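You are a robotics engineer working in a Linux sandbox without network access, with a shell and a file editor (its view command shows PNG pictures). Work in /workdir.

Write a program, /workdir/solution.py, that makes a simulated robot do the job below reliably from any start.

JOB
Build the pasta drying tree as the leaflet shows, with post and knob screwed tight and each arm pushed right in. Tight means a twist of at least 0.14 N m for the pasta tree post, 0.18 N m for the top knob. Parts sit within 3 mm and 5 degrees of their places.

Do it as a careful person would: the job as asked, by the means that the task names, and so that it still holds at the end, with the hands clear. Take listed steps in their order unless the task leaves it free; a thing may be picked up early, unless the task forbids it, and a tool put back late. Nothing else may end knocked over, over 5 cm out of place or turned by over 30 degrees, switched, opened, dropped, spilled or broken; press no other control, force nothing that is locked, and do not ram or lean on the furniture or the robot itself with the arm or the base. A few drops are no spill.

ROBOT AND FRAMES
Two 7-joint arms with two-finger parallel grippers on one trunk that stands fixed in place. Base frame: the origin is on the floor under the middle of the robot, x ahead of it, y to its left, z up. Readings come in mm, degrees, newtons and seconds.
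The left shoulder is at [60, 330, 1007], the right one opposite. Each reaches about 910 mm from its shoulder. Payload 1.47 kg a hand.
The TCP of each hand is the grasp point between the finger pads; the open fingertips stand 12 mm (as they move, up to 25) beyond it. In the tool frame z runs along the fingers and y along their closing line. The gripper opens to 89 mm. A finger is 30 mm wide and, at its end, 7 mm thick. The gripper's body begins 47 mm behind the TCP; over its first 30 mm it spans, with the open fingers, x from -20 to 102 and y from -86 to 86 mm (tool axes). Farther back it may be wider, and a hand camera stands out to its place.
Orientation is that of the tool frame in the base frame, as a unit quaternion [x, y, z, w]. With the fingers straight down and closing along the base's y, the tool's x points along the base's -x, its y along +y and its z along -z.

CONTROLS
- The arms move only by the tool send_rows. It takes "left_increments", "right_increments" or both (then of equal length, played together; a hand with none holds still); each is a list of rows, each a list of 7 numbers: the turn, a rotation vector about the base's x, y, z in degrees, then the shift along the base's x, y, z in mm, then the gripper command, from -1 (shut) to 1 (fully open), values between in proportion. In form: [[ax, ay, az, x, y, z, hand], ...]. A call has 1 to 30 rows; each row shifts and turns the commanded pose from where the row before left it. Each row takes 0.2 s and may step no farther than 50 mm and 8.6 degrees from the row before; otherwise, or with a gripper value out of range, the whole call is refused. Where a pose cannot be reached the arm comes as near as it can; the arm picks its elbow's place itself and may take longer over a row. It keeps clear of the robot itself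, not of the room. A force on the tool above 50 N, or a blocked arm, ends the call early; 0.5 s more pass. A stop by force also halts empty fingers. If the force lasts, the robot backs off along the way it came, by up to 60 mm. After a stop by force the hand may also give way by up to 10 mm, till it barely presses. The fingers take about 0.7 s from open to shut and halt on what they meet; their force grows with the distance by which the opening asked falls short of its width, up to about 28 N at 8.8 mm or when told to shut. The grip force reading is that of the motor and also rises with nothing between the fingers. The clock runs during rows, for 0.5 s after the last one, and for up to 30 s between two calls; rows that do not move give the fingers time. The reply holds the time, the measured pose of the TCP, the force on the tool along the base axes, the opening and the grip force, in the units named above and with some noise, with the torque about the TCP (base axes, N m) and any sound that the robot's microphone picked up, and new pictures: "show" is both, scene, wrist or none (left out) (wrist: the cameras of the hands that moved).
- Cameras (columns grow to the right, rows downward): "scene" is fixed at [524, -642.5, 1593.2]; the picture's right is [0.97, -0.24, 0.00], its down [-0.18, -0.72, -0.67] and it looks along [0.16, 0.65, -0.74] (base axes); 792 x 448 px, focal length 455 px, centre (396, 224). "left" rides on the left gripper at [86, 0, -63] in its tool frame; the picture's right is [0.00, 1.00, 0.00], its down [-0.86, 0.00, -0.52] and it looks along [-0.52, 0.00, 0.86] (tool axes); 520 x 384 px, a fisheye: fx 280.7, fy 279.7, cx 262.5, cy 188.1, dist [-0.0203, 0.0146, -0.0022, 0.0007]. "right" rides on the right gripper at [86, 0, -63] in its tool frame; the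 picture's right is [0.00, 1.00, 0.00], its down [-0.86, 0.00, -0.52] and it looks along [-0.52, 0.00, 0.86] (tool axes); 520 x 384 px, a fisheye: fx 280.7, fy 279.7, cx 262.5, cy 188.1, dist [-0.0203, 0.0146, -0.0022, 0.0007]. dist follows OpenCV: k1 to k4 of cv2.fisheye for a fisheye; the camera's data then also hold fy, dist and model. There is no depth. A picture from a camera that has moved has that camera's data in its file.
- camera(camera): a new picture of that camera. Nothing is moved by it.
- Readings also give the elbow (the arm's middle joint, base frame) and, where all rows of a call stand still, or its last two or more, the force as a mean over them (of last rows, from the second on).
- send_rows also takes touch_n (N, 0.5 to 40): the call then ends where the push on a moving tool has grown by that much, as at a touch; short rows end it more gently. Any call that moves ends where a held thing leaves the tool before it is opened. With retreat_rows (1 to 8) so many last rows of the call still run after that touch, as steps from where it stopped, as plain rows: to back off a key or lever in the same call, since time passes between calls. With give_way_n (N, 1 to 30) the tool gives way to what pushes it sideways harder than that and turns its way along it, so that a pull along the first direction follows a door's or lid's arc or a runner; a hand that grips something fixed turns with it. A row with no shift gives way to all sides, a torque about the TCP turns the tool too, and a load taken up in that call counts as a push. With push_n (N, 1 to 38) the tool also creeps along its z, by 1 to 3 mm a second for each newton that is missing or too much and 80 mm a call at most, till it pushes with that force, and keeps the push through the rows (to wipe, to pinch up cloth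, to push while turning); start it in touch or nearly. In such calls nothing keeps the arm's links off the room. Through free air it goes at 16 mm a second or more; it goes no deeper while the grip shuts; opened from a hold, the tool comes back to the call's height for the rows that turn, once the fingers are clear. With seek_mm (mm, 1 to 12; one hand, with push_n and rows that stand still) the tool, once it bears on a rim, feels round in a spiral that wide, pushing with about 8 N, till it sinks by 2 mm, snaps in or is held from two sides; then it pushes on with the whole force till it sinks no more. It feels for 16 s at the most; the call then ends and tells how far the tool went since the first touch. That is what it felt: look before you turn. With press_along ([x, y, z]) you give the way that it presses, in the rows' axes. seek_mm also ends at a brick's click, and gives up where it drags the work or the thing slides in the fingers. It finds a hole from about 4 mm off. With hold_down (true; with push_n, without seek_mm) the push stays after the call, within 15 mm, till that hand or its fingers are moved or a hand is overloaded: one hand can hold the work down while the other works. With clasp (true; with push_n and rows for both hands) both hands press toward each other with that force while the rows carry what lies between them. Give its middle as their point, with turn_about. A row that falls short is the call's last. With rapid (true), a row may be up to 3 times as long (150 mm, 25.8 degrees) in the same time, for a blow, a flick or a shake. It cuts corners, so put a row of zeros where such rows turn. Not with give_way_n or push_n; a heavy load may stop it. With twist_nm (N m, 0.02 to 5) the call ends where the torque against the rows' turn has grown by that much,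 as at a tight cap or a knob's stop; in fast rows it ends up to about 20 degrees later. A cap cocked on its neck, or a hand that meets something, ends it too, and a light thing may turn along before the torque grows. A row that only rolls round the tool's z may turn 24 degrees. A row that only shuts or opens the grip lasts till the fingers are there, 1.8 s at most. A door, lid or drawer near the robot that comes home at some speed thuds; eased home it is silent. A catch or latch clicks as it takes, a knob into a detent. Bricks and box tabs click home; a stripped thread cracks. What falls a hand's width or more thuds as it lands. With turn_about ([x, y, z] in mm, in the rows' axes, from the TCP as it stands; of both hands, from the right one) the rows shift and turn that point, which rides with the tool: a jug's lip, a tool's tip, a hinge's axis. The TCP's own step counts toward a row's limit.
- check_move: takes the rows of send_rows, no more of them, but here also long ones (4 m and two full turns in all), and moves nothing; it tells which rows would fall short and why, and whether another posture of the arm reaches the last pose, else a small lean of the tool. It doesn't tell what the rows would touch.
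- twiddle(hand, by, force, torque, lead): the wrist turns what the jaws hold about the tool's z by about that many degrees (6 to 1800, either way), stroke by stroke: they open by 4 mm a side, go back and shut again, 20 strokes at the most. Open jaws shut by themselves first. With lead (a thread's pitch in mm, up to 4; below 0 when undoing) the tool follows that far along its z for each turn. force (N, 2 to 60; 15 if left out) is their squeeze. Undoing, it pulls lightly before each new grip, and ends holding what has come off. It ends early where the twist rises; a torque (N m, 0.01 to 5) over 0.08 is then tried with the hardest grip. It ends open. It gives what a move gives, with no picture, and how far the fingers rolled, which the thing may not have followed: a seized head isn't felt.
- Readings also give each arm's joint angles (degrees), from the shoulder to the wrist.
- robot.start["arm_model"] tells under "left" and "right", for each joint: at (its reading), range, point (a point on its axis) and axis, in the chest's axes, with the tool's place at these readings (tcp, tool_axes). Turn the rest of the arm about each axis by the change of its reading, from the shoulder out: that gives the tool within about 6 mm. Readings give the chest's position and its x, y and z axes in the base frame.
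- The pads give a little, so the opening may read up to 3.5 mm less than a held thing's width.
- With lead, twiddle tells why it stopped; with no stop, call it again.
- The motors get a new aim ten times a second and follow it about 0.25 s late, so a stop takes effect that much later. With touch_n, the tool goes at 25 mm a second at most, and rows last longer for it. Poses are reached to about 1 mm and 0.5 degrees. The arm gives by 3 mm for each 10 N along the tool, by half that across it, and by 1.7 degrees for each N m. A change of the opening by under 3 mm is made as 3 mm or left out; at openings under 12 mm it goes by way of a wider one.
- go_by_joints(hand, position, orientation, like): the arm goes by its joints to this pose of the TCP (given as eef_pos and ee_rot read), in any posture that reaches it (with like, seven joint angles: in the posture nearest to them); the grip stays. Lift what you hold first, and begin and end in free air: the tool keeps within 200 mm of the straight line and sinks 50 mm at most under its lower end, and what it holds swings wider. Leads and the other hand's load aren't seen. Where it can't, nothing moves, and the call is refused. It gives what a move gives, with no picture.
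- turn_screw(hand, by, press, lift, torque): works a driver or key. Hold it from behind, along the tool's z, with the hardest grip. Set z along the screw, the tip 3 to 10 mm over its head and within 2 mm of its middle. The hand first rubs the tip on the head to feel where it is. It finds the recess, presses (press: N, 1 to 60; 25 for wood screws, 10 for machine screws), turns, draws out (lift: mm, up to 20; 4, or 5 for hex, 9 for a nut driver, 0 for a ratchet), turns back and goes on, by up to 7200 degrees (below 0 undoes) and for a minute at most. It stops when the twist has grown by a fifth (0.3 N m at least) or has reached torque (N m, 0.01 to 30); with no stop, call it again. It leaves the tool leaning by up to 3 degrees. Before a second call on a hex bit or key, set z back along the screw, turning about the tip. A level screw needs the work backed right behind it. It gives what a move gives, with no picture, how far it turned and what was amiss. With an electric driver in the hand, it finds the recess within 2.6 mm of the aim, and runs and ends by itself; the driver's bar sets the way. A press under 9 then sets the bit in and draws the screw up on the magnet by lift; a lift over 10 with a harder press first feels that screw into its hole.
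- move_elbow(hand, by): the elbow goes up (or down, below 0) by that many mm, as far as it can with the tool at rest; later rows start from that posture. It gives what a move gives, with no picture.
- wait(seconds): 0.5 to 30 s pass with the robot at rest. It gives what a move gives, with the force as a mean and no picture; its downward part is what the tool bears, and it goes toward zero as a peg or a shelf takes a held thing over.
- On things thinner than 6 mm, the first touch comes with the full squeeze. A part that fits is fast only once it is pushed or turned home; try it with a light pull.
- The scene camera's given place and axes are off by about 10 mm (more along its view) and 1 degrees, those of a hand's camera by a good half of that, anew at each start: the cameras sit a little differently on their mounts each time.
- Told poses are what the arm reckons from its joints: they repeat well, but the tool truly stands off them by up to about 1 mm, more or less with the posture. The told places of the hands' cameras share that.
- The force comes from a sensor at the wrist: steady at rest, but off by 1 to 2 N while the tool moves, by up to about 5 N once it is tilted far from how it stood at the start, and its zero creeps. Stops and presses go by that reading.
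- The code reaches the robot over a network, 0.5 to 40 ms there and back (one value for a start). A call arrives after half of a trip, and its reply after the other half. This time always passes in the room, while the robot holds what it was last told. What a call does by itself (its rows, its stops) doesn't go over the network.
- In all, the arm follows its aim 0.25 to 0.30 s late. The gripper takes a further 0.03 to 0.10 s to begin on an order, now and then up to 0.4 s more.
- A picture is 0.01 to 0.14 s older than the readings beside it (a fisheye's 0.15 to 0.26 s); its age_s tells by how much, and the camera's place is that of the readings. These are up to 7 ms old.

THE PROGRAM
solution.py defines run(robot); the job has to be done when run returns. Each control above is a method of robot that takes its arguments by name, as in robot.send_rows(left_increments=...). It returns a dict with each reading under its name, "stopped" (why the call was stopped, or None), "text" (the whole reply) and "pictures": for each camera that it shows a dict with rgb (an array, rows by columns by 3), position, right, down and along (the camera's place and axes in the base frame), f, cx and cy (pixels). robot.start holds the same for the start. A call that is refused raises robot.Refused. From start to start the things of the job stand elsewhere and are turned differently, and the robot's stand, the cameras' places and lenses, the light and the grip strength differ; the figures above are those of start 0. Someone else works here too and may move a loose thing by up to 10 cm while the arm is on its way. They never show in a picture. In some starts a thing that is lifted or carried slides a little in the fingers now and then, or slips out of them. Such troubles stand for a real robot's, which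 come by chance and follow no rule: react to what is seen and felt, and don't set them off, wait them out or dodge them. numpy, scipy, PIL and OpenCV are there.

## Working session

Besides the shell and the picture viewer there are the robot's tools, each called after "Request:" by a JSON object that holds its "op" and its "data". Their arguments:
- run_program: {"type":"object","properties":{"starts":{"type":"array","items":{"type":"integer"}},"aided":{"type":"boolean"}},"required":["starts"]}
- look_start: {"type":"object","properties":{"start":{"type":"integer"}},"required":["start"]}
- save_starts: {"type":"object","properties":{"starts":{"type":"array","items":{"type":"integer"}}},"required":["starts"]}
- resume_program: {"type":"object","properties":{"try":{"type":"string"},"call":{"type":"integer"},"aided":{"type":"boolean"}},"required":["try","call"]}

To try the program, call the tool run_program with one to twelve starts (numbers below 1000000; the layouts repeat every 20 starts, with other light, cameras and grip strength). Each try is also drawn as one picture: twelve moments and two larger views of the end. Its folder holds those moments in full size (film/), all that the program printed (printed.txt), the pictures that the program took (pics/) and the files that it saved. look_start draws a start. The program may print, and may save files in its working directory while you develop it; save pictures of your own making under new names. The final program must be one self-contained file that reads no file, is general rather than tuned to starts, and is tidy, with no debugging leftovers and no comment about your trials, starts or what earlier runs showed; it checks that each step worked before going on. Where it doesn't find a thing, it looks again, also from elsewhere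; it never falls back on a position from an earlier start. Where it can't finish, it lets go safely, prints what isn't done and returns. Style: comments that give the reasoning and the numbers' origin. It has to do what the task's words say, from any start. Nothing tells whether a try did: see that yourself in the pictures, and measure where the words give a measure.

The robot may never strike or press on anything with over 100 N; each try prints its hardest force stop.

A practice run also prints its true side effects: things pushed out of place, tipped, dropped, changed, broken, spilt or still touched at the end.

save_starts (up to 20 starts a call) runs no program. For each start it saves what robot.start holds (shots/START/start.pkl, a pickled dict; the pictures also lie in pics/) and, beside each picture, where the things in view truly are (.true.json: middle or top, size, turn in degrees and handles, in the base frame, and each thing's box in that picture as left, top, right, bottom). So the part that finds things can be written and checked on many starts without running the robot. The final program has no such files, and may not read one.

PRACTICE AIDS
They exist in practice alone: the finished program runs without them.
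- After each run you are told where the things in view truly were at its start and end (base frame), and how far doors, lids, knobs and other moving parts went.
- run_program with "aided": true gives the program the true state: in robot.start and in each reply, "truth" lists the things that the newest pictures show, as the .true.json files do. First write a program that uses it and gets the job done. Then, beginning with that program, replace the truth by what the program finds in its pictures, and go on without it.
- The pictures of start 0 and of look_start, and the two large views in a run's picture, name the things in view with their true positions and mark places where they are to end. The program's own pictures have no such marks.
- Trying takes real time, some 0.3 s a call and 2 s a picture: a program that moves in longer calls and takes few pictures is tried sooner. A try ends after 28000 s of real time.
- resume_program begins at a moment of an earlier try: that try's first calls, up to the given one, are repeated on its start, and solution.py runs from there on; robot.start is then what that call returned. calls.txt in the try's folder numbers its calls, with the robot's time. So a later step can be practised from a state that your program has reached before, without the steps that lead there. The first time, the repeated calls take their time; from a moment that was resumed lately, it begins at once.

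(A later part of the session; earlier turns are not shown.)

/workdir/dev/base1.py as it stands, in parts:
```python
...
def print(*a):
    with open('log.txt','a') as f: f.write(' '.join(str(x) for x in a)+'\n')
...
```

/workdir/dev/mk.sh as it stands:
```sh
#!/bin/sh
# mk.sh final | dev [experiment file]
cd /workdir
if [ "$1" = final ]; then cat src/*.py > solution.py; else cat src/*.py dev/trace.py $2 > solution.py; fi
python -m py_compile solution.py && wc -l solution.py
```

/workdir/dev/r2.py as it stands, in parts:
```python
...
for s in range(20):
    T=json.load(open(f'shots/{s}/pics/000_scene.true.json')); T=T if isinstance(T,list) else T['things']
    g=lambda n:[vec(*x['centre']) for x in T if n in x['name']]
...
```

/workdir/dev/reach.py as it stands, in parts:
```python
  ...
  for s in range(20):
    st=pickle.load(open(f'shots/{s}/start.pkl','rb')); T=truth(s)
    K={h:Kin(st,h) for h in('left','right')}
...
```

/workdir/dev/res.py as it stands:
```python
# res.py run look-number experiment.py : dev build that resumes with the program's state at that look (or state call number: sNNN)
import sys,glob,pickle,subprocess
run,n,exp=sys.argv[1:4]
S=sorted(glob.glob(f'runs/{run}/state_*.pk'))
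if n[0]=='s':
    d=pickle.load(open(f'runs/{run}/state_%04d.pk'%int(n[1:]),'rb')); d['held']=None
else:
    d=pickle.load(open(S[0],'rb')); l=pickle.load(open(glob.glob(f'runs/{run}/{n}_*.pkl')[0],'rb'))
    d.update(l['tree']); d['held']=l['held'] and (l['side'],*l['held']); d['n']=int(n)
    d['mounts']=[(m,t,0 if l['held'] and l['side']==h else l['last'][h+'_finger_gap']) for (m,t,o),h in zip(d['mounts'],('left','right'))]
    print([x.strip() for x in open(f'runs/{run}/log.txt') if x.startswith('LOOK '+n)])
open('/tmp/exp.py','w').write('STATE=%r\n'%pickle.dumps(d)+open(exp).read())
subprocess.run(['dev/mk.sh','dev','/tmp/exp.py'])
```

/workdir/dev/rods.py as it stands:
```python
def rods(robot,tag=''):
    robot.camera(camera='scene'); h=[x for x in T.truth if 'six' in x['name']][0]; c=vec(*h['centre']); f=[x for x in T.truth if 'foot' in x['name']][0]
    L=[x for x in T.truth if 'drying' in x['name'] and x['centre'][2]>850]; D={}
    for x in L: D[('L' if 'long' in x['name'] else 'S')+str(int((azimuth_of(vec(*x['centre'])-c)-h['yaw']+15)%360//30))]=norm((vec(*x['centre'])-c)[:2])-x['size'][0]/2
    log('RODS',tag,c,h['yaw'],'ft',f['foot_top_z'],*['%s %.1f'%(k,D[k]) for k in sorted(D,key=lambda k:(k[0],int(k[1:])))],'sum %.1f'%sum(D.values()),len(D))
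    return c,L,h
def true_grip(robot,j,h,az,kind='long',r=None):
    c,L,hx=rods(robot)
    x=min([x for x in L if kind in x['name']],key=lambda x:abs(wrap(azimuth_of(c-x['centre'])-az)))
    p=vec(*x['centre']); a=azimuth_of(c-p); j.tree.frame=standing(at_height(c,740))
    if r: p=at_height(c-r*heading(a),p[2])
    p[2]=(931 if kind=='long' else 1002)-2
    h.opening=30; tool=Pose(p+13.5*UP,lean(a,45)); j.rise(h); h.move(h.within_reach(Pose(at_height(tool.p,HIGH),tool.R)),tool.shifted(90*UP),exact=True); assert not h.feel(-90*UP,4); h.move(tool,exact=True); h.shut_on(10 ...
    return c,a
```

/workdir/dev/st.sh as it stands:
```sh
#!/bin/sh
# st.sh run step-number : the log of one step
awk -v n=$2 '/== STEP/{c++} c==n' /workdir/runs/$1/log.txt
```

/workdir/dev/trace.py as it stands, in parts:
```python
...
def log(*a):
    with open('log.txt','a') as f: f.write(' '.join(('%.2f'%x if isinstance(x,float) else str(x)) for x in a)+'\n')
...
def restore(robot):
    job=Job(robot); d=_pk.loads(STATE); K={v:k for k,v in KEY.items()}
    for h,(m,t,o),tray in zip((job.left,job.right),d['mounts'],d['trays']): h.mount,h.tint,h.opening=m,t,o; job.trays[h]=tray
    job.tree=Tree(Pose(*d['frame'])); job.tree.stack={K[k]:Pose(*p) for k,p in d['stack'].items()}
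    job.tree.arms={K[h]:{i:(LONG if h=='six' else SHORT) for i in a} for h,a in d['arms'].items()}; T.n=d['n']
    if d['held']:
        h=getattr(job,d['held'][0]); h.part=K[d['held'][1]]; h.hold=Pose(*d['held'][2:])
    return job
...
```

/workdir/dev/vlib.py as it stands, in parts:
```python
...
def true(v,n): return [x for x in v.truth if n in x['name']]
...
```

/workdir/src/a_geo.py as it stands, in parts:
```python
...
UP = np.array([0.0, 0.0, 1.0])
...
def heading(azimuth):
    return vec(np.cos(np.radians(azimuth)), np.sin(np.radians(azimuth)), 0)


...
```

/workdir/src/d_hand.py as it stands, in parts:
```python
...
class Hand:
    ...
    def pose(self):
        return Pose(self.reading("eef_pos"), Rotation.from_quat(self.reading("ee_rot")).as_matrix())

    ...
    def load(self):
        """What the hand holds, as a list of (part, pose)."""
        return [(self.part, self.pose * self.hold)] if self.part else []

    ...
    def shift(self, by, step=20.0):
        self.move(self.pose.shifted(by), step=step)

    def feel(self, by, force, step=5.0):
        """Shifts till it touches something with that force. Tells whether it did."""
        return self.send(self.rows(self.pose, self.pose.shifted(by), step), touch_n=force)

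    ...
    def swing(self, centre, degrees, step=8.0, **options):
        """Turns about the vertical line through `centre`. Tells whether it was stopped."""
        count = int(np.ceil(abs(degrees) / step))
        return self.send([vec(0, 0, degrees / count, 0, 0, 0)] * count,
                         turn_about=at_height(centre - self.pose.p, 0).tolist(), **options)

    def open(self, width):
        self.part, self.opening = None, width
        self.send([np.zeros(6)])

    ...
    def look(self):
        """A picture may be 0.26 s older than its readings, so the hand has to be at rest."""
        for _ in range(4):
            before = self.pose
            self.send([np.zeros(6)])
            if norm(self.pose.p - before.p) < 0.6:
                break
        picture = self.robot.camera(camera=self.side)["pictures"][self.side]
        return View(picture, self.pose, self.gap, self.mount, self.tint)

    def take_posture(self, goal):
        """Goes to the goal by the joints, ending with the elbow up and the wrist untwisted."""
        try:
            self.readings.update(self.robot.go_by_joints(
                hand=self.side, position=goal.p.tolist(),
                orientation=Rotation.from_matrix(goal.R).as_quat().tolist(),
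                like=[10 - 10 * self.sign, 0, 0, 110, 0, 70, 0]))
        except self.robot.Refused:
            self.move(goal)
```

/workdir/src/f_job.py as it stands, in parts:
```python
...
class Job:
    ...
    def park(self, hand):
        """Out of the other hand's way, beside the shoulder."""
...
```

```bash
cd /workdir && grep -E "RODS|YAWS" runs/030_start2/log.txt | cut -c1-170
```

```text
RODS  [726.  49. 931.] 9.00 ft [740.0, 782.0] L0 11.7 L2 14.3 L4 11.8 L6 11.1 L8 17.3 L10 15.8 sum 81.9 6
RODS gripped [726.  49. 931.] 9.00 ft [740.0, 782.0] L0 11.7 L2 14.3 L4 11.0 L6 11.1 L8 16.9 L10 15.8 sum 80.7 6
YAWS [-3, -3, 0, -1, -4, -3]
RODS swung smooth [726.  48. 931.] -8.00 ft [740.0, 782.0] L0 11.7 L2 13.5 L4 11.4 L6 11.1 L8 17.7 L10 16.3 sum 81.7 6
YAWS [-3, -3, 0, 0, -4, -3]
RODS left [726.  48. 931.] -8.00 ft [740.0, 782.0] L0 11.7 L2 13.5 L4 11.4 L6 12.2 L8 17.7 L10 16.3 sum 82.8 6
YAWS [-3, -3, 0, -1, -4, -3]
RODS  [726.  48. 931.] -8.00 ft [740.0, 782.0] L0 11.7 L2 13.5 L4 11.4 L6 12.2 L8 17.7 L10 16.3 sum 82.8 6
RODS gripped [726.  48. 931.] -8.00 ft [740.0, 782.0] L0 11.7 L2 13.5 L4 11.4 L6 12.2 L8 17.7 L10 16.3 sum 82.8 6
YAWS [-3, -3, 0, 0, -4, -3]
RODS swung smooth [726.  48. 931.] -40.00 ft [740.0, 782.0] L0 12.6 L2 14.1 L4 11.7 L6 12.2 L8 17.9 L10 16.6 sum 85.2 6
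YAWS [-2, -3, 0, 0, -4, -3]
RODS left [726.  47. 931.] -40.00 ft [740.0, 782.0] L0 12.0 L2 14.7 L4 13.7 L6 12.8 L8 18.9 L10 16.4 sum 88.5 6
YAWS [-2, -2, 0, 0, -4, -3]
RODS  [726.  47. 931.] -40.00 ft [740.0, 782.0] L0 12.0 L2 14.7 L4 13.7 L6 12.8 L8 18.9 L10 16.4 sum 88.5 6
RODS gripped [726.  48. 931.] -40.00 ft [740.0, 782.0] L0 12.6 L2 14.4 L4 12.7 L6 12.2 L8 19.2 L10 17.4 sum 88.5 6
YAWS [-2, -2, 0, 0, -4, -3]
RODS swung smooth [727.  47. 931.] -76.00 ft [740.0, 782.0] L0 11.1 L2 13.8 L4 13.2 L6 13.7 L8 20.8 L10 17.2 sum 89.7 6
YAWS [-3, -3, -1, -2, -5, -4]
RODS left [727.  47. 931.] -76.00 ft [740.0, 782.0] L0 11.1 L2 14.4 L4 14.7 L6 13.7 L10 17.8 sum 71.7 5
YAWS [-3, -3, -1, -2, -4]
RODS  [727.  47. 931.] -76.00 ft [740.0, 782.0] L0 11.1 L2 14.4 L4 14.7 L6 13.7 L10 17.8 sum 71.7 5
RODS gripped [727.  47. 931.] -76.00 ft [740.0, 782.0] L0 11.1 L2 14.4 L4 14.7 L6 13.7 L10 17.8 sum 71.7 5
YAWS [-3, -3, -1, -2, -4]
RODS swung smooth [728.  48. 931.] -112.00 ft [740.0, 782.0] L0 11.5 L2 14.9 L4 14.6 L6 12.4 L10 18.3 sum 71.6 5
YAWS [-3, -3, -2, -3, -5]
RODS left [728.  48. 931.] -112.00 ft [740.0, 782.0] L0 11.9 L2 14.9 L4 14.6 L6 12.4 L10 18.4 sum 72.1 5
YAWS [-3, -3, -2, -3, -4]
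RODS  [728.  48. 931.] -112.00 ft [740.0, 782.0] L0 11.9 L2 14.9 L4 14.6 L6 12.4 L10 18.4 sum 72.1 5
RODS gripped [728.  48. 931.] -112.00 ft [740.0, 782.0] L0 11.5 L2 14.9 L4 14.6 L6 12.4 L10 18.4 sum 71.7 5
YAWS [-3, -3, -2, -3, -4]
RODS swung fast [728.  48. 931.] -141.00 ft [740.0, 782.0] L0 11.8 L2 14.8 L4 14.8 L6 13.6 L10 17.8 sum 72.8 5
YAWS [-2, -3, -3, -2, -4]
RODS left [728.  48. 931.] -141.00 ft [740.0, 782.0] L0 11.8 L2 15.0 L4 15.7 L6 14.2 L10 18.7 sum 75.5 5
YAWS [-2, -1, -2, -2, -4]
RODS  [728.  48. 931.] -141.00 ft [740.0, 782.0] L0 11.8 L2 15.0 L4 15.7 L6 14.2 L10 18.7 sum 75.5 5
RODS gripped [728.  48. 931.] -140.00 ft [740.0, 782.0] L0 11.8 L2 15.2 L4 15.7 L6 13.4 L10 18.7 sum 74.8 5
YAWS [-3, -2, -3, -3, -5]
RODS swung fast [727.  47. 931.] -170.00 ft [740.0, 782.0] L0 12.2 L2 14.9 L4 15.4 L6 14.0 L10 18.8 sum 75.4 5
YAWS [-2, -3, -3, -2, -5]
RODS left [727.  47. 931.] -170.00 ft [740.0, 782.0] L0 12.2 L2 15.5 L4 15.3 L6 14.3 L10 20.6 sum 77.9 5
YAWS [-2, -2, -2, -1, -4]
RODS  [727.  47. 931.] -170.00 ft [740.0, 782.0] L0 12.2 L2 15.5 L4 15.3 L6 14.3 L10 20.6 sum 77.9 5
RODS gripped [727.  47. 931.] -170.00 ft [740.0, 782.0] L0 12.2 L2 15.5 L4 15.3 L6 14.3 sum 57.3 4
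YAWS [-2, -2, -2, -1]
RODS swung fast [728.  47. 931.] 160.00 ft [740.0, 782.0] L0 12.2 L2 16.4 L4 15.8 L6 13.9 sum 58.2 4
YAWS [-3, -4, -4, -3]
RODS left [728.  47. 931.] 160.00 ft [740.0, 782.0] L0 12.2 L2 16.4 L4 15.9 L6 15.1 sum 59.5 4
YAWS [-3, -4, -3, 1]
RODS  [728.  47. 931.] 160.00 ft [740.0, 782.0] L0 12.2 L2 16.4 L4 15.9 L6 15.1 sum 59.5 4
RODS gripped [728.  47. 931.] 160.00 ft [740.0, 782.0] L0 12.2 L2 15.6 L4 15.9 L6 15.1 sum 58.7 4
YAWS [-3, -4, -3, 1]
RODS swung fast [728.  46. 931.] 118.00 ft [740.0, 782.0] L0 12.8 L2 16.4 L4 15.7 L6 14.2 sum 59.0 4
YAWS [-3, -3, -3, 1]
RODS left [728.  46. 931.] 118.00 ft [740.0, 782.0] L0 12.8 L2 16.4 L4 15.9 L6 15.1 sum 60.2 4
YAWS [-3, -3, -2, 1]
RODS  [728.  46. 931.] 118.00 ft [740.0, 782.0] L0 12.8 L2 16.4 L4 15.9 L6 15.1 sum 60.2 4
RODS gripped [728.  46. 931.] 118.00 ft [740.0, 782.0] L0 12.8 L2 16.4 L4 15.9 L6 15.1 sum 60.2 4
YAWS [-3, -3, -2, 1]
RODS lifted [728.  46. 942.] 118.00 ft [750.0, 793.0] L0 12.8 L2 16.4 L4 15.9 L6 14.2 sum 59.3 4
RODS air [728.  46. 942.] 73.00 ft [750.0, 793.0] L0 11.9 L2 15.6 L4 16.2 L6 15.4 sum 59.2 4
RODS swung air [729.  46. 932.] 73.00 ft [740.0, 783.0] L0 11.6 L2 15.5 L4 16.2 L6 15.4 sum 58.7 4
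YAWS [-2, -3, -2, 1]
RODS left [730.  45. 931.] 73.00 ft [740.0, 782.0] L0 12.5 L2 16.3 L4 16.2 L6 17.5 sum 62.5 4
YAWS [-2, -3, -2, 3]
RODS  [730.  45. 931.] 73.00 ft [740.0, 782.0] L0 12.5 L2 16.3 L4 16.2 L6 17.5 sum 62.5 4
RODS gripped [730.  45. 931.] 73.00 ft [740.0, 782.0] L0 12.5 L2 16.3 L4 16.2 L6 18.5 sum 63.5 4
YAWS [-2, -3, -2, 3]
RODS lifted [729.  44. 941.] 73.00 ft [751.0, 793.0] L0 12.8 L2 15.6 L4 15.2 L6 18.5 sum 62.2 4
RODS air [729.  45. 942.] 29.00 ft [750.0, 793.0] L0 12.3 L2 15.3 L4 16.2 L6 19.4 sum 63.2 4
RODS swung air [730.  45. 932.] 29.00 ft [740.0, 783.0] L0 12.3 L2 16.2 L4 16.2 L6 19.4 sum 64.2 4
YAWS [-3, -4, -3, 3]
RODS left [730.  45. 931.] 28.00 ft [740.0, 782.0] L0 12.3 L2 18.3 L4 16.2 L6 20.2 sum 67.1 4
YAWS [-2, -3, -1, 4]
RODS  [730.  45. 931.] 28.00 ft [740.0, 782.0] L0 12.3 L2 18.3 L4 16.2 L6 20.2 sum 67.1 4
RODS gripped [730.  45. 931.] 28.00 ft [740.0, 782.0] L0 12.3 L4 16.2 sum 28.6 2
YAWS [-2, -1]
RODS lifted [730.  45. 941.] 28.00 ft [750.0, 792.0] L0 12.3 L4 16.2 sum 28.6 2
RODS air [730.  45. 941.] -17.00 ft [750.0, 793.0] L0 11.9 L4 16.4 sum 28.3 2
RODS swung air [730.  44. 931.] -17.00 ft [740.0, 783.0] L0 11.6 L4 16.4 sum 28.0 2
YAWS [-2, -2]
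RODS left [730.  44. 931.] -17.00 ft [740.0, 782.0] L0 12.8 sum 12.8 1
YAWS [-2]
RODS  [730.  44. 931.] -17.00 ft [740.0, 782.0] L0 12.8 sum 12.8 1
RODS gripped [730.  44. 931.] -17.00 ft [740.0, 782.0] L0 12.8 sum 12.8 1
YAWS [-2]
RODS lifted [730.  44. 943.] -17.00 ft [751.0, 794.0] L0 12.8 sum 12.8 1
RODS air [731.  44. 943.] -61.00 ft [751.0, 794.0] L0 12.8 sum 12.8 1
RODS swung air [730.  44. 933.] -61.00 ft [742.0, 784.0] L0 12.3 sum 12.3 1
YAWS [-3]
RODS left [731.  44. 931.] -62.00 ft [740.0, 782.0] L0 11.9 sum 11.9 1
YAWS [-2]
```

```bash
cd /workdir && grep -E "smooth\. |swing|shut_on|experiment.open|crack|sound" runs/030_start2/log.txt | grep -v RODS | cut -c1-150 | head -30; dev/st.sh 023_start2 10 | grep -E "add_arm\.(swing|feel|open)|push" | cut -c1-170;  dev/st.sh 023_start2 8 | grep -E "stroke.swing" | tail -14 | cut -c1-190
```

```text
   experiment.shut_on l t1278 [ 725.8   49.1 1016.2] az7.4 F [0.2 0.  0.1] Tz-0.04 g54.0 J 8 30 25 83 -52 44 65 
   smooth. l t1284 [ 726.1   48.7 1015.8] az-37.0 F [-0.2 -2.1 -0.2] Tz0.28 g54.0 J -20 36 52 91 -31 27 2 
   experiment.open l t1286 [ 726.2   49.7 1015.9] az-37.6 F [ 0.3 -0.1 -0.1] Tz-0.07 g78.5 J -21 36 52 91 -31 27 1 
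   experiment.shut_on l t1295 [ 726.    48.5 1015.3] az-36.7 F [ 0.1 -0.1  0.1] Tz-0.06 g54.0 J -20 36 52 91 -32 27 3 
   smooth. l t1302 [ 726.6   48.9 1015.1] az-80.7 F [ 0.8 -0.6  0.3] Tz0.40 g54.0 J -22 59 71 64 -24 61 -53 
   experiment.open l t1303 [ 726.5   47.9 1015.9] az-81.9 F [ 0.3 -0.2  0.3] Tz-0.09 g78.5 J -21 60 71 62 -23 62 -54 
   experiment.shut_on l t1315 [ 726.3   47.4 1015.7] az9.9 F [ 0.3 -0.4  0.2] Tz0.00 g54.0 J 6 31 29 81 -55 48 68 
   smooth. l t1321 [ 726.7   47.7 1015.5] az-34.3 F [-0.5 -0.1  0.1] Tz0.48 g54.0 J -21 36 53 91 -37 28 9 
   experiment.open l t1322 [ 726.6   47.1 1016.1] az-35.3 F [ 0.1 -0.3  0.1] Tz-0.03 g78.5 J -21 37 54 90 -37 28 7  heard: thud
   experiment.shut_on l t1330 [ 726.8   47.4 1015.5] az-33.7 F [-0.3  0.1  0.6] Tz-0.04 g54.0 J -20 36 53 91 -38 28 10 
   smooth. l t1337 [ 727.9   48.2 1015. ] az-78.1 F [-0.4  0.2 -0.1] Tz0.23 g54.0 J -23 61 74 66 -28 59 -48 
   experiment.open l t1338 [ 727.1   47.8 1015.5] az-79.0 F [ 0.2 -0.1  0.1] Tz-0.08 g78.5 J -23 61 74 65 -28 60 -49 
   experiment.shut_on l t1349 [ 728.1   48.  1015.6] az11.8 F [-0.1 -0.1  0. ] Tz0.01 g54.0 J 5 33 31 80 -57 50 71 
   experiment.swing l t1352 [ 728.5   47.9 1015.4] az-32.7 F [0.5 1.8 0. ] Tz0.18 g54.4 J -22 38 55 90 -42 29 13 
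   experiment.open l t1354 [ 728.3   47.7 1015.7] az-33.1 F [-0.1 -0.4  0. ] Tz-0.02 g77.5 J -22 38 56 90 -42 29 13 
   experiment.shut_on l t1364 [ 728.    47.9 1016.4] az-30.6 F [-0.2  2.2 -0.1] Tz-0.03 g54.4 J -21 37 54 90 -43 29 16 
   experiment.swing l t1366 [ 727.5   47.6 1015.9] az-75.1 F [-0.8 -0.7  0. ] Tz0.43 g54.4 J -25 61 76 69 -32 57 -43 
   experiment.open l t1367 [ 727.5   47.4 1015.9] az-75.7 F [ 0.  -0.4 -0.1] Tz-0.06 g77.5 J -25 61 76 68 -32 58 -44 
   experiment.shut_on l t1379 [ 726.2   47.1 1016.2] az15.8 F [-0.2  0.1 -0.1] Tz-0.02 g54.0 J 6 34 34 78 -60 56 75  heard: thud
   experiment.swing l t1381 [ 727.2   47.6 1015.5] az-28.2 F [-0.5  0.2 -0.2] Tz0.44 g54.8 J -21 37 55 90 -47 30 22 
   experiment.open l t1382 [ 727.3   47.6 1015.5] az-28.7 F [-0.1 -0.1 -0.2] Tz-0.04 g77.5 J -21 37 55 90 -47 30 21  heard: thud
   experiment.shut_on l t1392 [ 728.    47.4 1015.9] az-27.2 F [-0.9 -0.4 -0.3] Tz-0.04 g54.0 J -20 37 54 90 -47 30 23 
   experiment.swing l t1395 [ 728.2   47.  1015.7] az-72.1 F [ 0.6 -1.   0. ] Tz-0.06 g54.4 J -26 61 77 71 -35 55 -39 
   experiment.open l t1396 [ 727.7   47.4 1017. ] az-72.2 F [ 0.1 -0.4 -0.1] Tz-0.07 g78.5 J -27 61 77 72 -35 54 -39 
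   experiment.shut_on l t1407 [ 727.6   46.4 1014.8] az19.1 F [-0.6  0.1 -0.4] Tz-0.04 g54.0 J 5 37 37 75 -63 60 78 
   smooth. l t1416 [ 727.6   46.3 1025.6] az-25.6 F [ -0.2  -0.1 -10.1] Tz-0.03 g54.0 J -21 37 57 89 -50 33 26 
   experiment.open l t1420 [ 727.7   45.9 1014.7] az-25.6 F [-0.1 -0.2 -0.1] Tz-0.02 g78.5 J -20 38 55 89 -51 32 27 
   experiment.shut_on l t1430 [ 729.7   45.2 1015.8] az-26.1 F [-0.3  2.3  0. ] Tz-0.04 g54.0 J -20 38 55 89 -50 32 26 
   smooth. l t1440 [ 729.    44.9 1026. ] az-70.8 F [-0.4 -0.4 -9.7] Tz-0.03 g54.0 J -26 61 78 70 -36 56 -36 
   experiment.open l t1444 [ 729.8   45.1 1015.2] az-70.9 F [-0.2 -0.4  0. ] Tz-0.03 g78.5 J -26 61 77 71 -36 55 -36 
   push.feel l t1041 [579.2  23.8 945.2] az6.4 F [ 0.3 -0.1 -0.5] Tz-0.01 g9.6 J 24 12 12 117 -68 33 96 STOP stopped in row 7 (left hand): the force on the tool changed 
   push.feel l t1046 [578.1  23.2 946.2] az6.4 F [-0.4 -0.3 -0.8] Tz-0.01 g9.6 J 24 11 12 117 -68 33 96 STOP stopped in row 5 (left hand): the force on the tool changed 
   push.feel l t1053 [593.9  25.6 944.8] az6.3 F [-0.6 -0.7  0.1] Tz-0.04 g9.6 J 23 13 12 115 -68 33 94 STOP stopped in row 15 (left hand): the force on the tool changed
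   add_arm.swing l t1057 [644.  127.8 944.4] az-57.0 F [-0.1  0.  -1.4] Tz0.37 g10.0 J -57 53 78 116 -44 21 -19 
   add_arm.feel l t1058 [645.1 128.2 944.7] az-56.8 F [ 2.5  1.8 -0.7] Tz0.21 g10.0 J -57 53 78 116 -44 21 -19 STOP stopped in row 3 (left hand): the force on the tool ch
   add_arm.open l t1059 [642.9 126.5 944.7] az-57.3 F [-0.1 -0.4  0.2] Tz-0.05 g23.6 J -57 53 78 116 -44 21 -20 
```

```bash
cd /workdir && cat dev/rods.py > dev/e22.py && cat >> dev/e22.py <<'EOF'
def experiment(robot):
    j=restore(robot); h=j.left; j.park(j.right)
    for lead,step in ((0,3),(4,3),(4,3),(4,2),(4,2),(5,5),(5,5),(3,3),(3,3)):
        log('--- lead',lead,'step',step)
        c,a=true_grip(robot,j,h,8)
        h.feel(heading(a)*8,2,step=1); h.shift(-0.7*heading(a)); rods(robot,'pushed')
        h.swing(c,-3,step=1.5)
        if lead: h.swing(h.pose.p,-lead,step=1)
        rods(robot,'wound')
        h.swing(c,-60,step=step); rods(robot,'swung')
        h.swing(h.pose.p,4,step=1); rods(robot,'unwound')
        h.swing(c,3,step=1); rods(robot,'centred')
        h.open(24); rods(robot,'opened'); h.shift(60*UP)
    rods(robot,'end')
EOF
python dev/res.py 023_start2 s929 dev/e22.py
```

```text
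1457 solution.py
```

Request:
{"op": "resume_program", "data": {"try": "023_start2", "call": 929, "aided": true}}

```text
start 2: the program ran to its end; ended at 1512 s after 217 calls; force stops 0; side effects: none; picture: runs/031_start2/film.png
truly, at the start (base frame, mm): pasta tree foot middle [689.0, 38.0, 761.0], turned -92.0 degrees; six-sided hub middle [595.0, -165.0, 757.0], turned -90.0 degrees; long drying arm middle [679.0, 480.0, 761.0], turned 4.0 degrees; long drying arm middle [682.0, 445.0, 761.0], turned 4.0 degrees; long drying arm middle [685.0, 410.0, 761.0], turned 4.0 degrees; long drying arm middle [687.0, 375.0, 761.0], turned 4.0 degrees; long drying arm middle [690.0, 341.0, 761.0], turned 4.0 degrees; long drying arm middle [692.0, 306.0, 761.0], turned 4.0 degrees; square hub middle [695.0, -165.0, 757.0], turned -90.0 degrees; short drying arm middle [630.0, -261.0, 761.0], turned 0.0 degrees; short drying arm middle [630.0, -296.0, 761.0], turned 0.0 degrees; short drying arm middle [630.0, -331.0, 761.0], turned 0.0 degrees; short drying arm middle [630.0, -366.0, 761.0], turned 0.0 degrees; spacer sleeve middle [790.0, -165.0, 766.0], turned -90.0 degrees; pasta tree post middle [696.0, 260.0, 766.0], turned -86.0 degrees; top knob middle [790.0, -255.0, 761.0], turned -90.0 degrees
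truly, at the end (base frame, mm): pasta tree foot middle [810.0, 138.0, 761.0], turned -152.0 degrees; six-sided hub middle [810.0, 138.0, 931.0], turned -130.0 degrees; long drying arm middle [884.0, 219.0, 926.0], turned -133.0 degrees; long drying arm middle [920.0, 125.0, 925.0], turned 174.0 degrees; long drying arm middle [843.0, 30.0, 924.0], turned 106.0 degrees; long drying arm middle [734.0, 56.0, 925.0], turned 47.0 degrees; long drying arm middle [701.0, 163.0, 925.0], turned -13.0 degrees; long drying arm middle [772.0, 242.0, 926.0], turned -70.0 degrees; square hub middle [810.0, 138.0, 1002.0], turned -131.0 degrees; short drying arm middle [630.0, -261.0, 761.0], turned 0.0 degrees; short drying arm middle [630.0, -296.0, 761.0], turned 0.0 degrees; short drying arm middle [630.0, -331.0, 761.0], turned 0.0 degrees; short drying arm middle [630.0, -366.0, 761.0], turned 0.0 degrees; spacer sleeve middle [810.0, 138.0, 967.0], turned -143.0 degrees; pasta tree post middle [810.0, 138.0, 898.0], turned -172.0 degrees; top knob middle [810.0, 138.0, 1032.0], turned -142.0 degrees
```

```bash
cd /workdir && grep -E "RODS|---|swing|experiment.feel|experiment.open|Error" runs/031_start2/log.txt | sed 's/ ft .740.0, 782.0.//; s/ J .*//; s/experiment//' | cut -c1-130
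```

```text
--- lead 0 step 3
RODS  [726.  49. 931.] 9.00 L0 11.7 L2 14.3 L4 11.8 L6 11.1 L8 17.3 L10 15.8 sum 81.9 6
   .feel l t1283 [621.3  33.6 943.9] az8.3 F [-0.9  0.4 -0.7] Tz-0.04 g9.6
RODS pushed [726.  49. 931.] 9.00 L0 11.7 L2 14.3 L4 11.8 L6 11.1 L8 17.3 L10 15.8 sum 81.9 6
   .swing l t1284 [619.9  38.5 944.5] az5.3 F [-0.2 -2.2 -1. ] Tz0.07 g9.6
RODS wound [726.  50. 931.] 8.00 L0 11.6 L2 13.7 L4 11.8 L6 11.6 L8 17.7 L10 16.0 sum 82.5 6
   .swing l t1289 [666.  138.4 945.2] az-53.6 F [ 3.2  1.  -0.9] Tz0.59 g11.2
RODS swung [735.  55. 931.] -48.00 L0 11.4 L2 14.7 L4 13.2 L6 12.2 L8 18.3 L10 16.4 sum 86.1 6
   .swing l t1290 [664.1 136.4 945. ] az-50.9 F [0.4 0.2 0.7] Tz-0.03 g9.6
RODS unwound [734.  52. 931.] -50.00 L0 11.0 L2 14.0 L4 12.7 L6 13.7 L8 17.8 L10 15.7 sum 84.9 6
   .swing l t1292 [660.  134.2 944.3] az-47.6 F [1.9 1.  1.1] Tz0.09 g9.6
RODS centred [734.  52. 931.] -50.00 L0 11.0 L2 14.0 L4 12.7 L6 14.7 L8 17.8 L10 15.7 sum 85.9 6
   .open l t1293 [659.4 133.2 944.2] az-47.6 F [ 0.3 -0.1  0.3] Tz-0.08 g23.6
RODS opened [734.  52. 931.] -50.00 L0 11.0 L2 14.0 L4 12.7 L6 14.7 L8 17.8 L10 15.7 sum 85.9 6
--- lead 4 step 3
RODS  [734.  52. 931.] -50.00 L0 11.0 L2 14.0 L4 12.7 L6 14.7 L8 17.8 L10 15.7 sum 85.9 6
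   .feel l t1310 [622.7  38.8 944.4] az6.7 F [-0.2 -0.9 -0.7] Tz-0.03 g9.6
RODS pushed [734.  53. 931.] -50.00 L0 11.8 L2 13.9 L4 11.8 L6 14.0 L8 16.9 L10 16.6 sum 85.0 6
   .swing l t1311 [620.1  44.6 945.1] az3.8 F [-1.2 -1.1  0. ] Tz0.05 g9.6
   .swing l t1313 [621.7  48.4 944.7] az1.0 F [-3.8  3.8  0.9] Tz0.38 g10.0
RODS wound [733.  55. 931.] -53.00 ft [740.0, 783.0] L0 12.1 L2 15.3 L4 12.8 L6 13.9 L8 16.2 L10 16.4 sum 86.6 6
   .swing l t1317 [672.4 144.1 951.1] az-59.9 F [-7.8  2.3  7.7] Tz0.12 g11.5
RODS swung [756.  72. 931.] -96.00 L0 11.1 L2 15.3 L4 12.7 L6 13.9 L8 16.5 L10 16.1 sum 85.5 6
   .swing l t1319 [672.5 143.8 951.5] az-56.0 F [-5.9  2.   8. ] Tz0.06 g11.2
RODS unwound [756.  72. 931.] -96.00 L0 11.1 L2 15.3 L4 13.6 L6 15.0 L8 16.5 L10 16.1 sum 87.6 6
   .swing l t1320 [671.3 142.9 951.6] az-52.8 F [-0.3  2.3  7.6] Tz0.07 g10.8
RODS centred [756.  72. 931.] -96.00 L0 11.2 L2 14.5 L4 12.7 L6 13.9 L8 17.3 L10 16.1 sum 85.7 6
   .open l t1321 [671.6 142.4 951.1] az-52.8 F [ 0.1 -0.1  0. ] Tz-0.07 g24.0
RODS opened [756.  72. 931.] -96.00 L0 11.1 L2 15.3 L4 12.7 L6 13.9 L8 16.5 L10 16.1 sum 85.5 6
--- lead 4 step 3
RODS  [756.  72. 931.] -96.00 L0 11.1 L2 15.3 L4 12.7 L6 13.9 L8 16.5 L10 16.1 sum 85.5 6
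   .feel l t1337 [654.1  33.5 944.2] az20.6 F [-0.1 -0.7 -0.6] Tz-0.01 g9.6
RODS pushed [756.  72. 931.] -97.00 L0 11.2 L2 14.5 L4 12.7 L6 14.9 L8 16.5 L10 15.1 sum 84.9 6
   .swing l t1339 [650.   38.2 944. ] az17.7 F [ 0.2 -2.6  0. ] Tz0.07 g9.6
   .swing l t1340 [650.1  41.  944.3] az15.0 F [-2.8  0.6  0.5] Tz0.54 g10.3
RODS wound [754.  74. 931.] -100.00 L0 12.3 L2 15.5 L4 13.2 L6 14.0 L8 16.1 L10 14.4 sum 85.5 6
   .swing l t1345 [677.3 147.2 946.2] az-45.4 F [-1.9  1.   2.1] Tz0.49 g13.9
RODS swung [769.  89. 931.] -148.00 L0 11.6 L2 15.0 L4 13.9 L6 15.1 L8 17.0 L10 14.9 sum 87.6 6
   .swing l t1346 [677.1 146.7 946.4] az-41.6 F [-1.7  0.5  3.7] Tz0.38 g12.4
RODS unwound [769.  89. 931.] -148.00 L0 11.6 L2 15.0 L4 13.9 L6 15.1 L8 17.0 L10 14.9 sum 87.6 6
   .swing l t1348 [675.9 145.8 946.4] az-38.1 F [4.3 3.4 3. ] Tz0.40 g11.5
RODS centred [769.  89. 931.] -148.00 L0 12.0 L2 15.0 L4 12.5 L6 14.3 L8 17.0 L10 14.4 sum 85.3 6
   .open l t1349 [675.6 145.6 946.5] az-38.0 F [ 0.1 -0.2  0. ] Tz-0.05 g24.0
RODS opened [769.  90. 931.] -148.00 L0 12.5 L2 16.0 L4 13.9 L6 14.7 L8 16.0 L10 14.4 sum 87.6 6
--- lead 4 step 2
RODS  [769.  90. 931.] -148.00 L0 12.5 L2 16.0 L4 13.9 L6 14.7 L8 16.0 L10 14.4 sum 87.6 6
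   .feel l t1365 [677.4  35.9 943.6] az30.2 F [-0.3 -1.5 -1.5] Tz-0.08 g9.6
RODS pushed [769.  90. 931.] -148.00 L0 11.7 L2 15.0 L4 13.0 L6 14.7 L8 16.0 L10 14.4 sum 84.8 6
   .swing l t1367 [673.7  39.8 944.3] az27.6 F [-0.4 -2.  -0.6] Tz0.06 g9.6
   .swing l t1368 [674.1  45.2 944.3] az24.4 F [-3.8  2.9  0. ] Tz0.50 g10.0
RODS wound [770.  92. 932.] -152.00 ft [740.0, 783.0] L0 11.0 L2 15.4 L4 12.3 L6 14.1 L8 16.4 L10 15.1 sum 84.3 6
   .swing l t1375 [682.6 146.1 944.1] az-35.1 F [1.2 2.8 0.8] Tz0.57 g10.8
RODS swung [773.  90. 931.] 151.00 L0 10.5 L2 15.1 L4 13.0 L6 15.5 L8 16.8 L10 15.1 sum 85.9 6
   .swing l t1377 [682.2 145.5 944. ] az-32.2 F [0.1 2.6 0.4] Tz0.11 g10.0
RODS unwound [774.  90. 931.] 151.00 L0 11.3 L2 15.9 L4 14.0 L6 14.6 L8 16.4 L10 15.0 sum 87.3 6
   .swing l t1378 [679.7 141.4 943.7] az-29.3 F [ 1.8  2.3 -0.3] Tz0.15 g10.0
RODS centred [774.  90. 931.] 151.00 L0 11.9 L2 15.9 L4 13.0 L6 14.6 L8 16.8 L10 15.0 sum 87.4 6
   .open l t1380 [679.5 140.7 943.8] az-29.9 F [ 0.1 -0.2 -0.3] Tz-0.05 g23.6
RODS opened [774.  90. 931.] 151.00 L0 11.5 L2 15.9 L4 13.0 L6 14.6 L8 16.8 L10 15.0 sum 86.9 6
--- lead 4 step 2
RODS  [774.  90. 931.] 151.00 L0 11.5 L2 15.9 L4 13.0 L6 14.6 L8 16.8 L10 15.0 sum 86.9 6
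   .feel l t1397 [678.   38.3 944.9] az28.1 F [-0.5 -0.9 -1.4] Tz-0.05 g10.0
RODS pushed [773.  90. 931.] 151.00 L0 10.6 L2 12.8 L4 13.0 L6 15.5 L8 17.7 L10 15.1 sum 84.7 6
   .swing l t1399 [674.4  42.  944.6] az25.4 F [ 0.7 -2.3 -0.6] Tz0.13 g9.6
   .swing l t1400 [673.9  46.2 944.6] az22.4 F [-3.9  3.1  0.4] Tz0.52 g10.3
RODS wound [773.  92. 931.] 147.00 L0 11.3 L2 13.3 L4 13.5 L6 14.6 L8 16.5 L10 14.5 sum 83.6 6
   .swing l t1407 [687.2 153.8 946. ] az-38.1 F [ 1.1  1.  -1. ] Tz0.52 g12.0
RODS swung [780.  95. 931.] 90.00 L0 11.0 L2 13.2 L4 13.7 L6 15.1 L8 17.1 L10 14.6 sum 84.7 6
   .swing l t1408 [687.  153.3 945.9] az-34.3 F [ 0.1  2.2 -0.4] Tz0.37 g10.3
RODS unwound [780.  95. 931.] 90.00 L0 11.0 L2 13.2 L4 13.7 L6 15.1 L8 17.1 L10 14.6 sum 84.7 6
   .swing l t1409 [684.7 149.7 945.6] az-31.1 F [ 2.5  3.  -0.8] Tz0.33 g10.0
RODS centred [779.  95. 931.] 90.00 L0 11.1 L2 12.5 L4 12.8 L6 15.1 L8 17.9 L10 15.5 sum 84.9 6
   .open l t1411 [684.8 149.4 945.8] az-31.4 F [ 0.1 -0.1 -0.1] Tz-0.06 g24.0
RODS opened [780.  95. 931.] 90.00 L0 11.0 L2 13.8 L4 13.7 L6 15.1 L8 17.1 L10 14.6 sum 85.3 6
--- lead 5 step 5
RODS  [780.  95. 931.] 90.00 L0 11.0 L2 13.8 L4 13.7 L6 15.1 L8 17.1 L10 14.6 sum 85.3 6
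   .feel l t1426 [686.3  45.  943.7] az28.0 F [-0.2 -1.  -1.6] Tz-0.07 g9.6
RODS pushed [779.  95. 931.] 90.00 L0 11.1 L2 12.9 L4 10.6 L6 15.1 L8 17.1 L10 15.5 sum 82.2 6
   .swing l t1428 [682.8  49.  944.3] az25.4 F [-0.5 -2.5 -0.9] Tz0.17 g9.6
   .swing l t1429 [683.4  55.  944.3] az21.8 F [-3.7  4.7  0.9] Tz0.51 g10.3
RODS wound [781.  97. 932.] 86.00 ft [740.0, 784.0] L0 11.6 L2 13.2 L4 12.0 L6 14.8 L8 17.0 L10 15.2 sum 83.7 6
   .swing l t1432 [698.7 156.1 945.7] az-39.4 F [ 3.   0.9 -1.4] Tz0.23 g10.0
RODS swung [785.  88. 931.] 24.00 L0 16.4 L2 17.3 L4 14.6 L6 16.4 L8 17.6 L10 16.2 sum 98.6 6
   .swing l t1434 [696.6 153.4 944.7] az-36.4 F [-0.3 -0.4  1. ] Tz-0.06 g9.6
RODS unwound [786.  88. 931.] 24.00 L0 15.5 L2 17.1 L4 15.2 L6 16.4 L8 17.8 L10 15.4 sum 97.5 6
   .swing l t1435 [693.7 149.9 944.4] az-33.2 F [ 0.1 -0.5  0.7] Tz-0.08 g9.6
RODS centred [786.  88. 931.] 24.00 L0 15.5 L2 17.1 L4 15.4 L6 16.4 L8 17.8 L10 15.4 sum 97.7 6
   .open l t1436 [693.4 148.9 944.4] az-32.7 F [-0.1 -0.3 -0.1] Tz-0.03 g23.6
RODS opened [786.  88. 931.] 24.00 L0 15.5 L2 17.1 L4 15.4 L6 16.4 L8 17.8 L10 15.4 sum 97.7 6
--- lead 5 step 5
RODS  [786.  88. 931.] 24.00 L0 15.5 L2 17.1 L4 15.4 L6 16.4 L8 17.8 L10 15.4 sum 97.7 6
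   .feel l t1451 [684.   48.6 944.8] az21.0 F [-1.1 -1.1 -0.9] Tz-0.04 g9.6
RODS pushed [786.  88. 931.] 24.00 L0 15.5 L2 17.1 L4 15.9 L6 15.1 L8 17.8 L10 15.4 sum 96.9 6
   .swing l t1453 [680.6  52.5 944.7] az18.4 F [-0.6 -2.9  0.1] Tz0.09 g9.6
   .swing l t1454 [680.9  58.1 944.5] az14.8 F [-4.5  3.5  1.2] Tz0.52 g10.3
RODS wound [785.  90. 931.] 20.00 L0 17.0 L2 17.8 L4 15.4 L6 13.8 L8 18.3 L10 16.2 sum 98.5 6
   .swing l t1457 [704.4 156.5 952.4] az-46.7 F [-8.4 -1.8  8.7] Tz0.18 g12.0
RODS swung [800. 110. 931.] -22.00 L0 16.8 L2 17.3 L4 15.8 L6 14.2 L8 18.7 L10 16.5 sum 99.3 6
   .swing l t1459 [705.1 157.2 952.8] az-43.1 F [-8.1  0.1 10.5] Tz0.10 g11.2
RODS unwound [801. 110. 931.] -23.00 L0 16.4 L2 17.3 L4 16.8 L6 14.6 L8 19.0 L10 16.4 sum 100.4 6
   .swing l t1460 [704.7 156.3 952.8] az-39.6 F [-2.4  1.4  9.9] Tz0.08 g10.8
RODS centred [801. 110. 931.] -23.00 L0 16.4 L2 17.3 L4 16.8 L6 15.1 L8 19.0 L10 16.4 sum 100.9 6
   .open l t1461 [704.9 156.4 952.4] az-39.3 F [-0.2 -0.5  0.2] Tz-0.01 g24.4
RODS opened [801. 110. 931.] -23.00 L0 16.4 L2 17.3 L4 15.8 L6 14.2 L8 19.0 L10 16.4 sum 99.0 6
--- lead 3 step 3
RODS  [801. 110. 931.] -23.00 L0 16.4 L2 17.3 L4 15.8 L6 14.2 L8 19.0 L10 16.4 sum 99.0 6
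   .feel l t1475 [707.   47.  945.1] az33.4 F [-0.9 -1.3 -0.7] Tz-0.02 g9.6
RODS pushed [801. 110. 931.] -23.00 L0 15.9 L2 17.3 L4 16.8 L6 14.2 L8 18.2 L10 16.4 sum 98.7 6
   .swing l t1477 [702.8  51.2 945.4] az30.7 F [ 0.2 -3.  -0.4] Tz0.03 g9.6
   .swing l t1478 [701.9  52.9 945.1] az28.4 F [-2.9  0.2  0.6] Tz0.43 g10.3
RODS wound [799. 111. 931.] -25.00 L0 16.4 L2 16.8 L4 16.3 L6 14.6 L8 18.0 L10 16.1 sum 98.2 6
   .swing l t1483 [699.2 162.3 950.8] az-32.5 F [-9.1 -2.8  8. ] Tz0.18 g11.5
RODS swung [807. 139. 931.] -67.00 L0 17.6 L2 18.0 L4 17.0 L6 13.5 L8 17.0 L10 16.4 sum 99.5 6
   .swing l t1484 [699.5 161.9 951.3] az-28.8 F [-8.8 -2.9  8.3] Tz0.09 g10.8
RODS unwound [807. 139. 931.] -67.00 L0 17.6 L2 18.2 L4 17.0 L6 13.5 L8 17.0 L10 16.4 sum 99.7 6
   .swing l t1485 [699.2 161.  951.1] az-25.9 F [-4.9  0.2  8.4] Tz0.08 g10.3
RODS centred [807. 138. 931.] -67.00 L0 16.7 L2 18.0 L4 17.0 L6 14.4 L8 17.2 L10 15.6 sum 98.9 6
   .open l t1487 [699.3 161.  950.6] az-25.7 F [-0.4 -0.6  0. ] Tz0.02 g24.0
RODS opened [807. 138. 931.] -67.00 L0 16.7 L2 18.0 L4 17.0 L6 14.4 L8 17.0 L10 16.4 sum 99.5 6
--- lead 3 step 3
RODS  [807. 138. 931.] -67.00 L0 16.7 L2 18.0 L4 17.0 L6 14.4 L8 17.0 L10 16.4 sum 99.5 6
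   .feel l t1499 [698.  158.3 943.1] az-10.7 F [-1.  -0.5 -0.6] Tz-0.02 g9.6
RODS pushed [807. 139. 931.] -67.00 L0 17.6 L2 18.0 L4 17.0 L6 13.5 L8 15.8 L10 16.4 sum 98.3 6
   .swing l t1501 [698.  163.9 944.7] az-13.4 F [-2.1 -1.8 -1.1] Tz0.09 g10.0
   .swing l t1502 [698.7 166.2 944.7] az-15.6 F [-1.5  1.2 -0.4] Tz0.54 g10.3
RODS wound [807. 141. 931.] -70.00 L0 16.7 L2 17.3 L4 16.1 L6 14.1 L8 15.9 L10 16.8 sum 96.8 6
   .swing l t1507 [777.3 245.  944. ] az-75.9 F [-1.  -0.3  0.4] Tz0.42 g10.3
RODS swung [810. 138. 931.] -130.00 L0 16.8 L2 17.9 L4 15.8 L6 14.7 L8 16.0 L10 16.8 sum 98.1 6
   .swing l t1508 [776.5 244.  944.2] az-73.0 F [-0.9 -1.3 -0.2] Tz-0.10 g9.6
RODS unwound [810. 138. 931.] -130.00 L0 16.8 L2 17.9 L4 15.8 L6 14.7 L8 15.4 L10 16.8 sum 97.4 6
   .swing l t1509 [771.9 243.4 944.2] az-69.8 F [-0.4 -0.6 -0.2] Tz-0.05 g9.6
RODS centred [810. 138. 931.] -130.00 L0 16.8 L2 17.9 L4 15.8 L6 14.7 L8 16.7 L10 16.8 sum 98.7 6
   .open l t1510 [772.  242.4 944.3] az-70.0 F [-0.3 -0.5  0. ] Tz-0.02 g23.6
RODS opened [810. 138. 931.] -130.00 L0 16.8 L2 17.9 L4 15.8 L6 14.7 L8 15.7 L10 16.8 sum 97.8 6
RODS end [810. 138. 931.] -130.00 L0 16.8 L2 17.9 L4 15.8 L6 14.7 L8 15.7 L10 16.8 sum 97.8 6
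```

```bash
cd /workdir && ls shots | tr '\n' ' ' && cat > dev/edge.py <<'EOF'
import pickle,json,numpy as np,cv2
tiles=[]
for s in range(20):
    st=pickle.load(open(f'shots/{s}/start.pkl','rb')); p=st['pictures']['scene']
    tr=json.load(open(f'shots/{s}/pics/000_scene.true.json'))['things']
    f=[x for x in tr if 'foot' in x['name']]
    xs=np.arange(1050,400,-2.5); ys=np.arange(600,-600,-2.5)
    X,Y=np.meshgrid(xs,ys,indexing='ij'); P=np.stack([X,Y,np.full(X.shape,740.)],-1)-np.array(p['position'])
    q=np.stack([P@np.array(p[k]) for k in('right','down','along')],-1)
    u=(q[...,0]/q[...,2]*p['f']+p['cx']).astype('f4'); v=(q[...,1]/q[...,2]*p['f']+p['cy']).astype('f4')
    im=cv2.remap(np.ascontiguousarray(p['rgb'][...,::-1]),u,v,cv2.INTER_LINEAR)
    for x in (450,500,550): r=int((1050-x)/2.5); cv2.line(im,(0,r),(479,r),(0,0,255) if x==500 else (255,255,0),1)
    cv2.putText(im,f"{s} {f[0]['centre'][:2] if f else ''}",(3,15),0,0.55,(255,255,255),2); tiles.append(im)
    L=[x['centre'] for x in tr if 'long' in x['name']]; S=[x['centre'] for x in tr if 'short' in x['name']]
    print(s,f and f[0]['centre'],'long x',L and (min(c[0] for c in L),max(c[0] for c in L)),'y',L and (min(c[1] for c in L),max(c[1] for c in L)),[x['yaw'] for x in tr if 'long' in x['name']][:1],'short',S and (min(c[0] for c in S),max(c[0] for c in S),min(c[1] for c in S),max(c[1] for c in S)),[x['yaw'] for x in tr if 'short' in x['name']][:1])
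cv2.imwrite('v/a.png',np.vstack([np.hstack(tiles[i:i+4]) for i in range(0,20,4)]))
EOF
python dev/edge.py
```

```text
0 1 10 11 12 13 14 15 16 17 18 19 2 3 4 5 6 7 8 9 0 [699.0, 87.0, 761.0] long x (674.0, 678.0) y (351.0, 526.0) [-1.0] short (632.0, 634.0, -315.0, -210.0) [1.0]
1 [724.0, 62.0, 761.0] long x (738.0, 744.0) y (299.0, 474.0) [-2.0] short (682.0, 683.0, -381.0, -276.0) [0.0]
2 [689.0, 38.0, 761.0] long x (679.0, 692.0) y (306.0, 480.0) [4.0] short (630.0, 630.0, -366.0, -261.0) [0.0]
3 [691.0, 39.0, 761.0] long x (684.0, 687.0) y (310.0, 485.0) [-1.0] short (630.0, 636.0, -371.0, -266.0) [3.0]
4 [705.0, 92.0, 761.0] long x (680.0, 683.0) y (367.0, 542.0) [1.0] short (628.0, 629.0, -329.0, -224.0) [1.0]
5 [648.0, 33.0, 761.0] long x (686.0, 689.0) y (287.0, 462.0) [1.0] short (622.0, 623.0, -376.0, -271.0) [0.0]
6 [733.0, -90.0, 761.0] long x (735.0, 741.0) y (214.0, 389.0) [2.0] short (687.0, 687.0, -466.0, -361.0) [0.0]
7 [681.0, -13.0, 761.0] long x (672.0, 673.0) y (250.0, 425.0) [0.0] short (624.0, 625.0, -431.0, -326.0) [1.0]
8 [641.0, 103.0, 761.0] long x (670.0, 680.0) y (365.0, 540.0) [3.0] short (625.0, 630.0, -327.0, -222.0) [3.0]
9 [716.0, 64.0, 761.0] long x (735.0, 736.0) y (288.0, 463.0) [0.0] short (670.0, 674.0, -369.0, -264.0) [2.0]
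10 [667.0, 53.0, 761.0] long x (684.0, 685.0) y (305.0, 480.0) [-1.0] short (621.0, 627.0, -361.0, -256.0) [-3.0]
11 [666.0, 52.0, 761.0] long x (676.0, 676.0) y (310.0, 485.0) [0.0] short (626.0, 629.0, -365.0, -260.0) [-1.0]
12 [711.0, -57.0, 761.0] long x (734.0, 736.0) y (205.0, 380.0) [1.0] short (673.0, 674.0, -471.0, -366.0) [1.0]
13 [719.0, 98.0, 761.0] long x (726.0, 731.0) y (357.0, 532.0) [-2.0] short (665.0, 674.0, -305.0, -200.0) [-5.0]
14 [679.0, 59.0, 761.0] long x (687.0, 691.0) y (313.0, 488.0) [1.0] short (630.0, 630.0, -366.0, -261.0) [0.0]
15 [723.0, 46.0, 761.0] long x (673.0, 679.0) y (293.0, 468.0) [-2.0] short (621.0, 625.0, -381.0, -276.0) [2.0]
16 [720.0, 64.0, 761.0] long x (688.0, 693.0) y (299.0, 474.0) [-2.0] short (630.0, 630.0, -366.0, -261.0) [0.0]
17 [725.0, 115.0, 761.0] long x (668.0, 669.0) y (339.0, 514.0) [0.0] short (632.0, 635.0, -328.0, -223.0) [2.0]
18 [702.0, 62.0, 761.0] long x (722.0, 737.0) y (313.0, 487.0) [5.0] short (680.0, 680.0, -366.0, -261.0) [0.0]
19 [724.0, 106.0, 761.0] long x (729.0, 730.0) y (353.0, 528.0) [0.0] short (678.0, 682.0, -330.0, -225.0) [-2.0]
```

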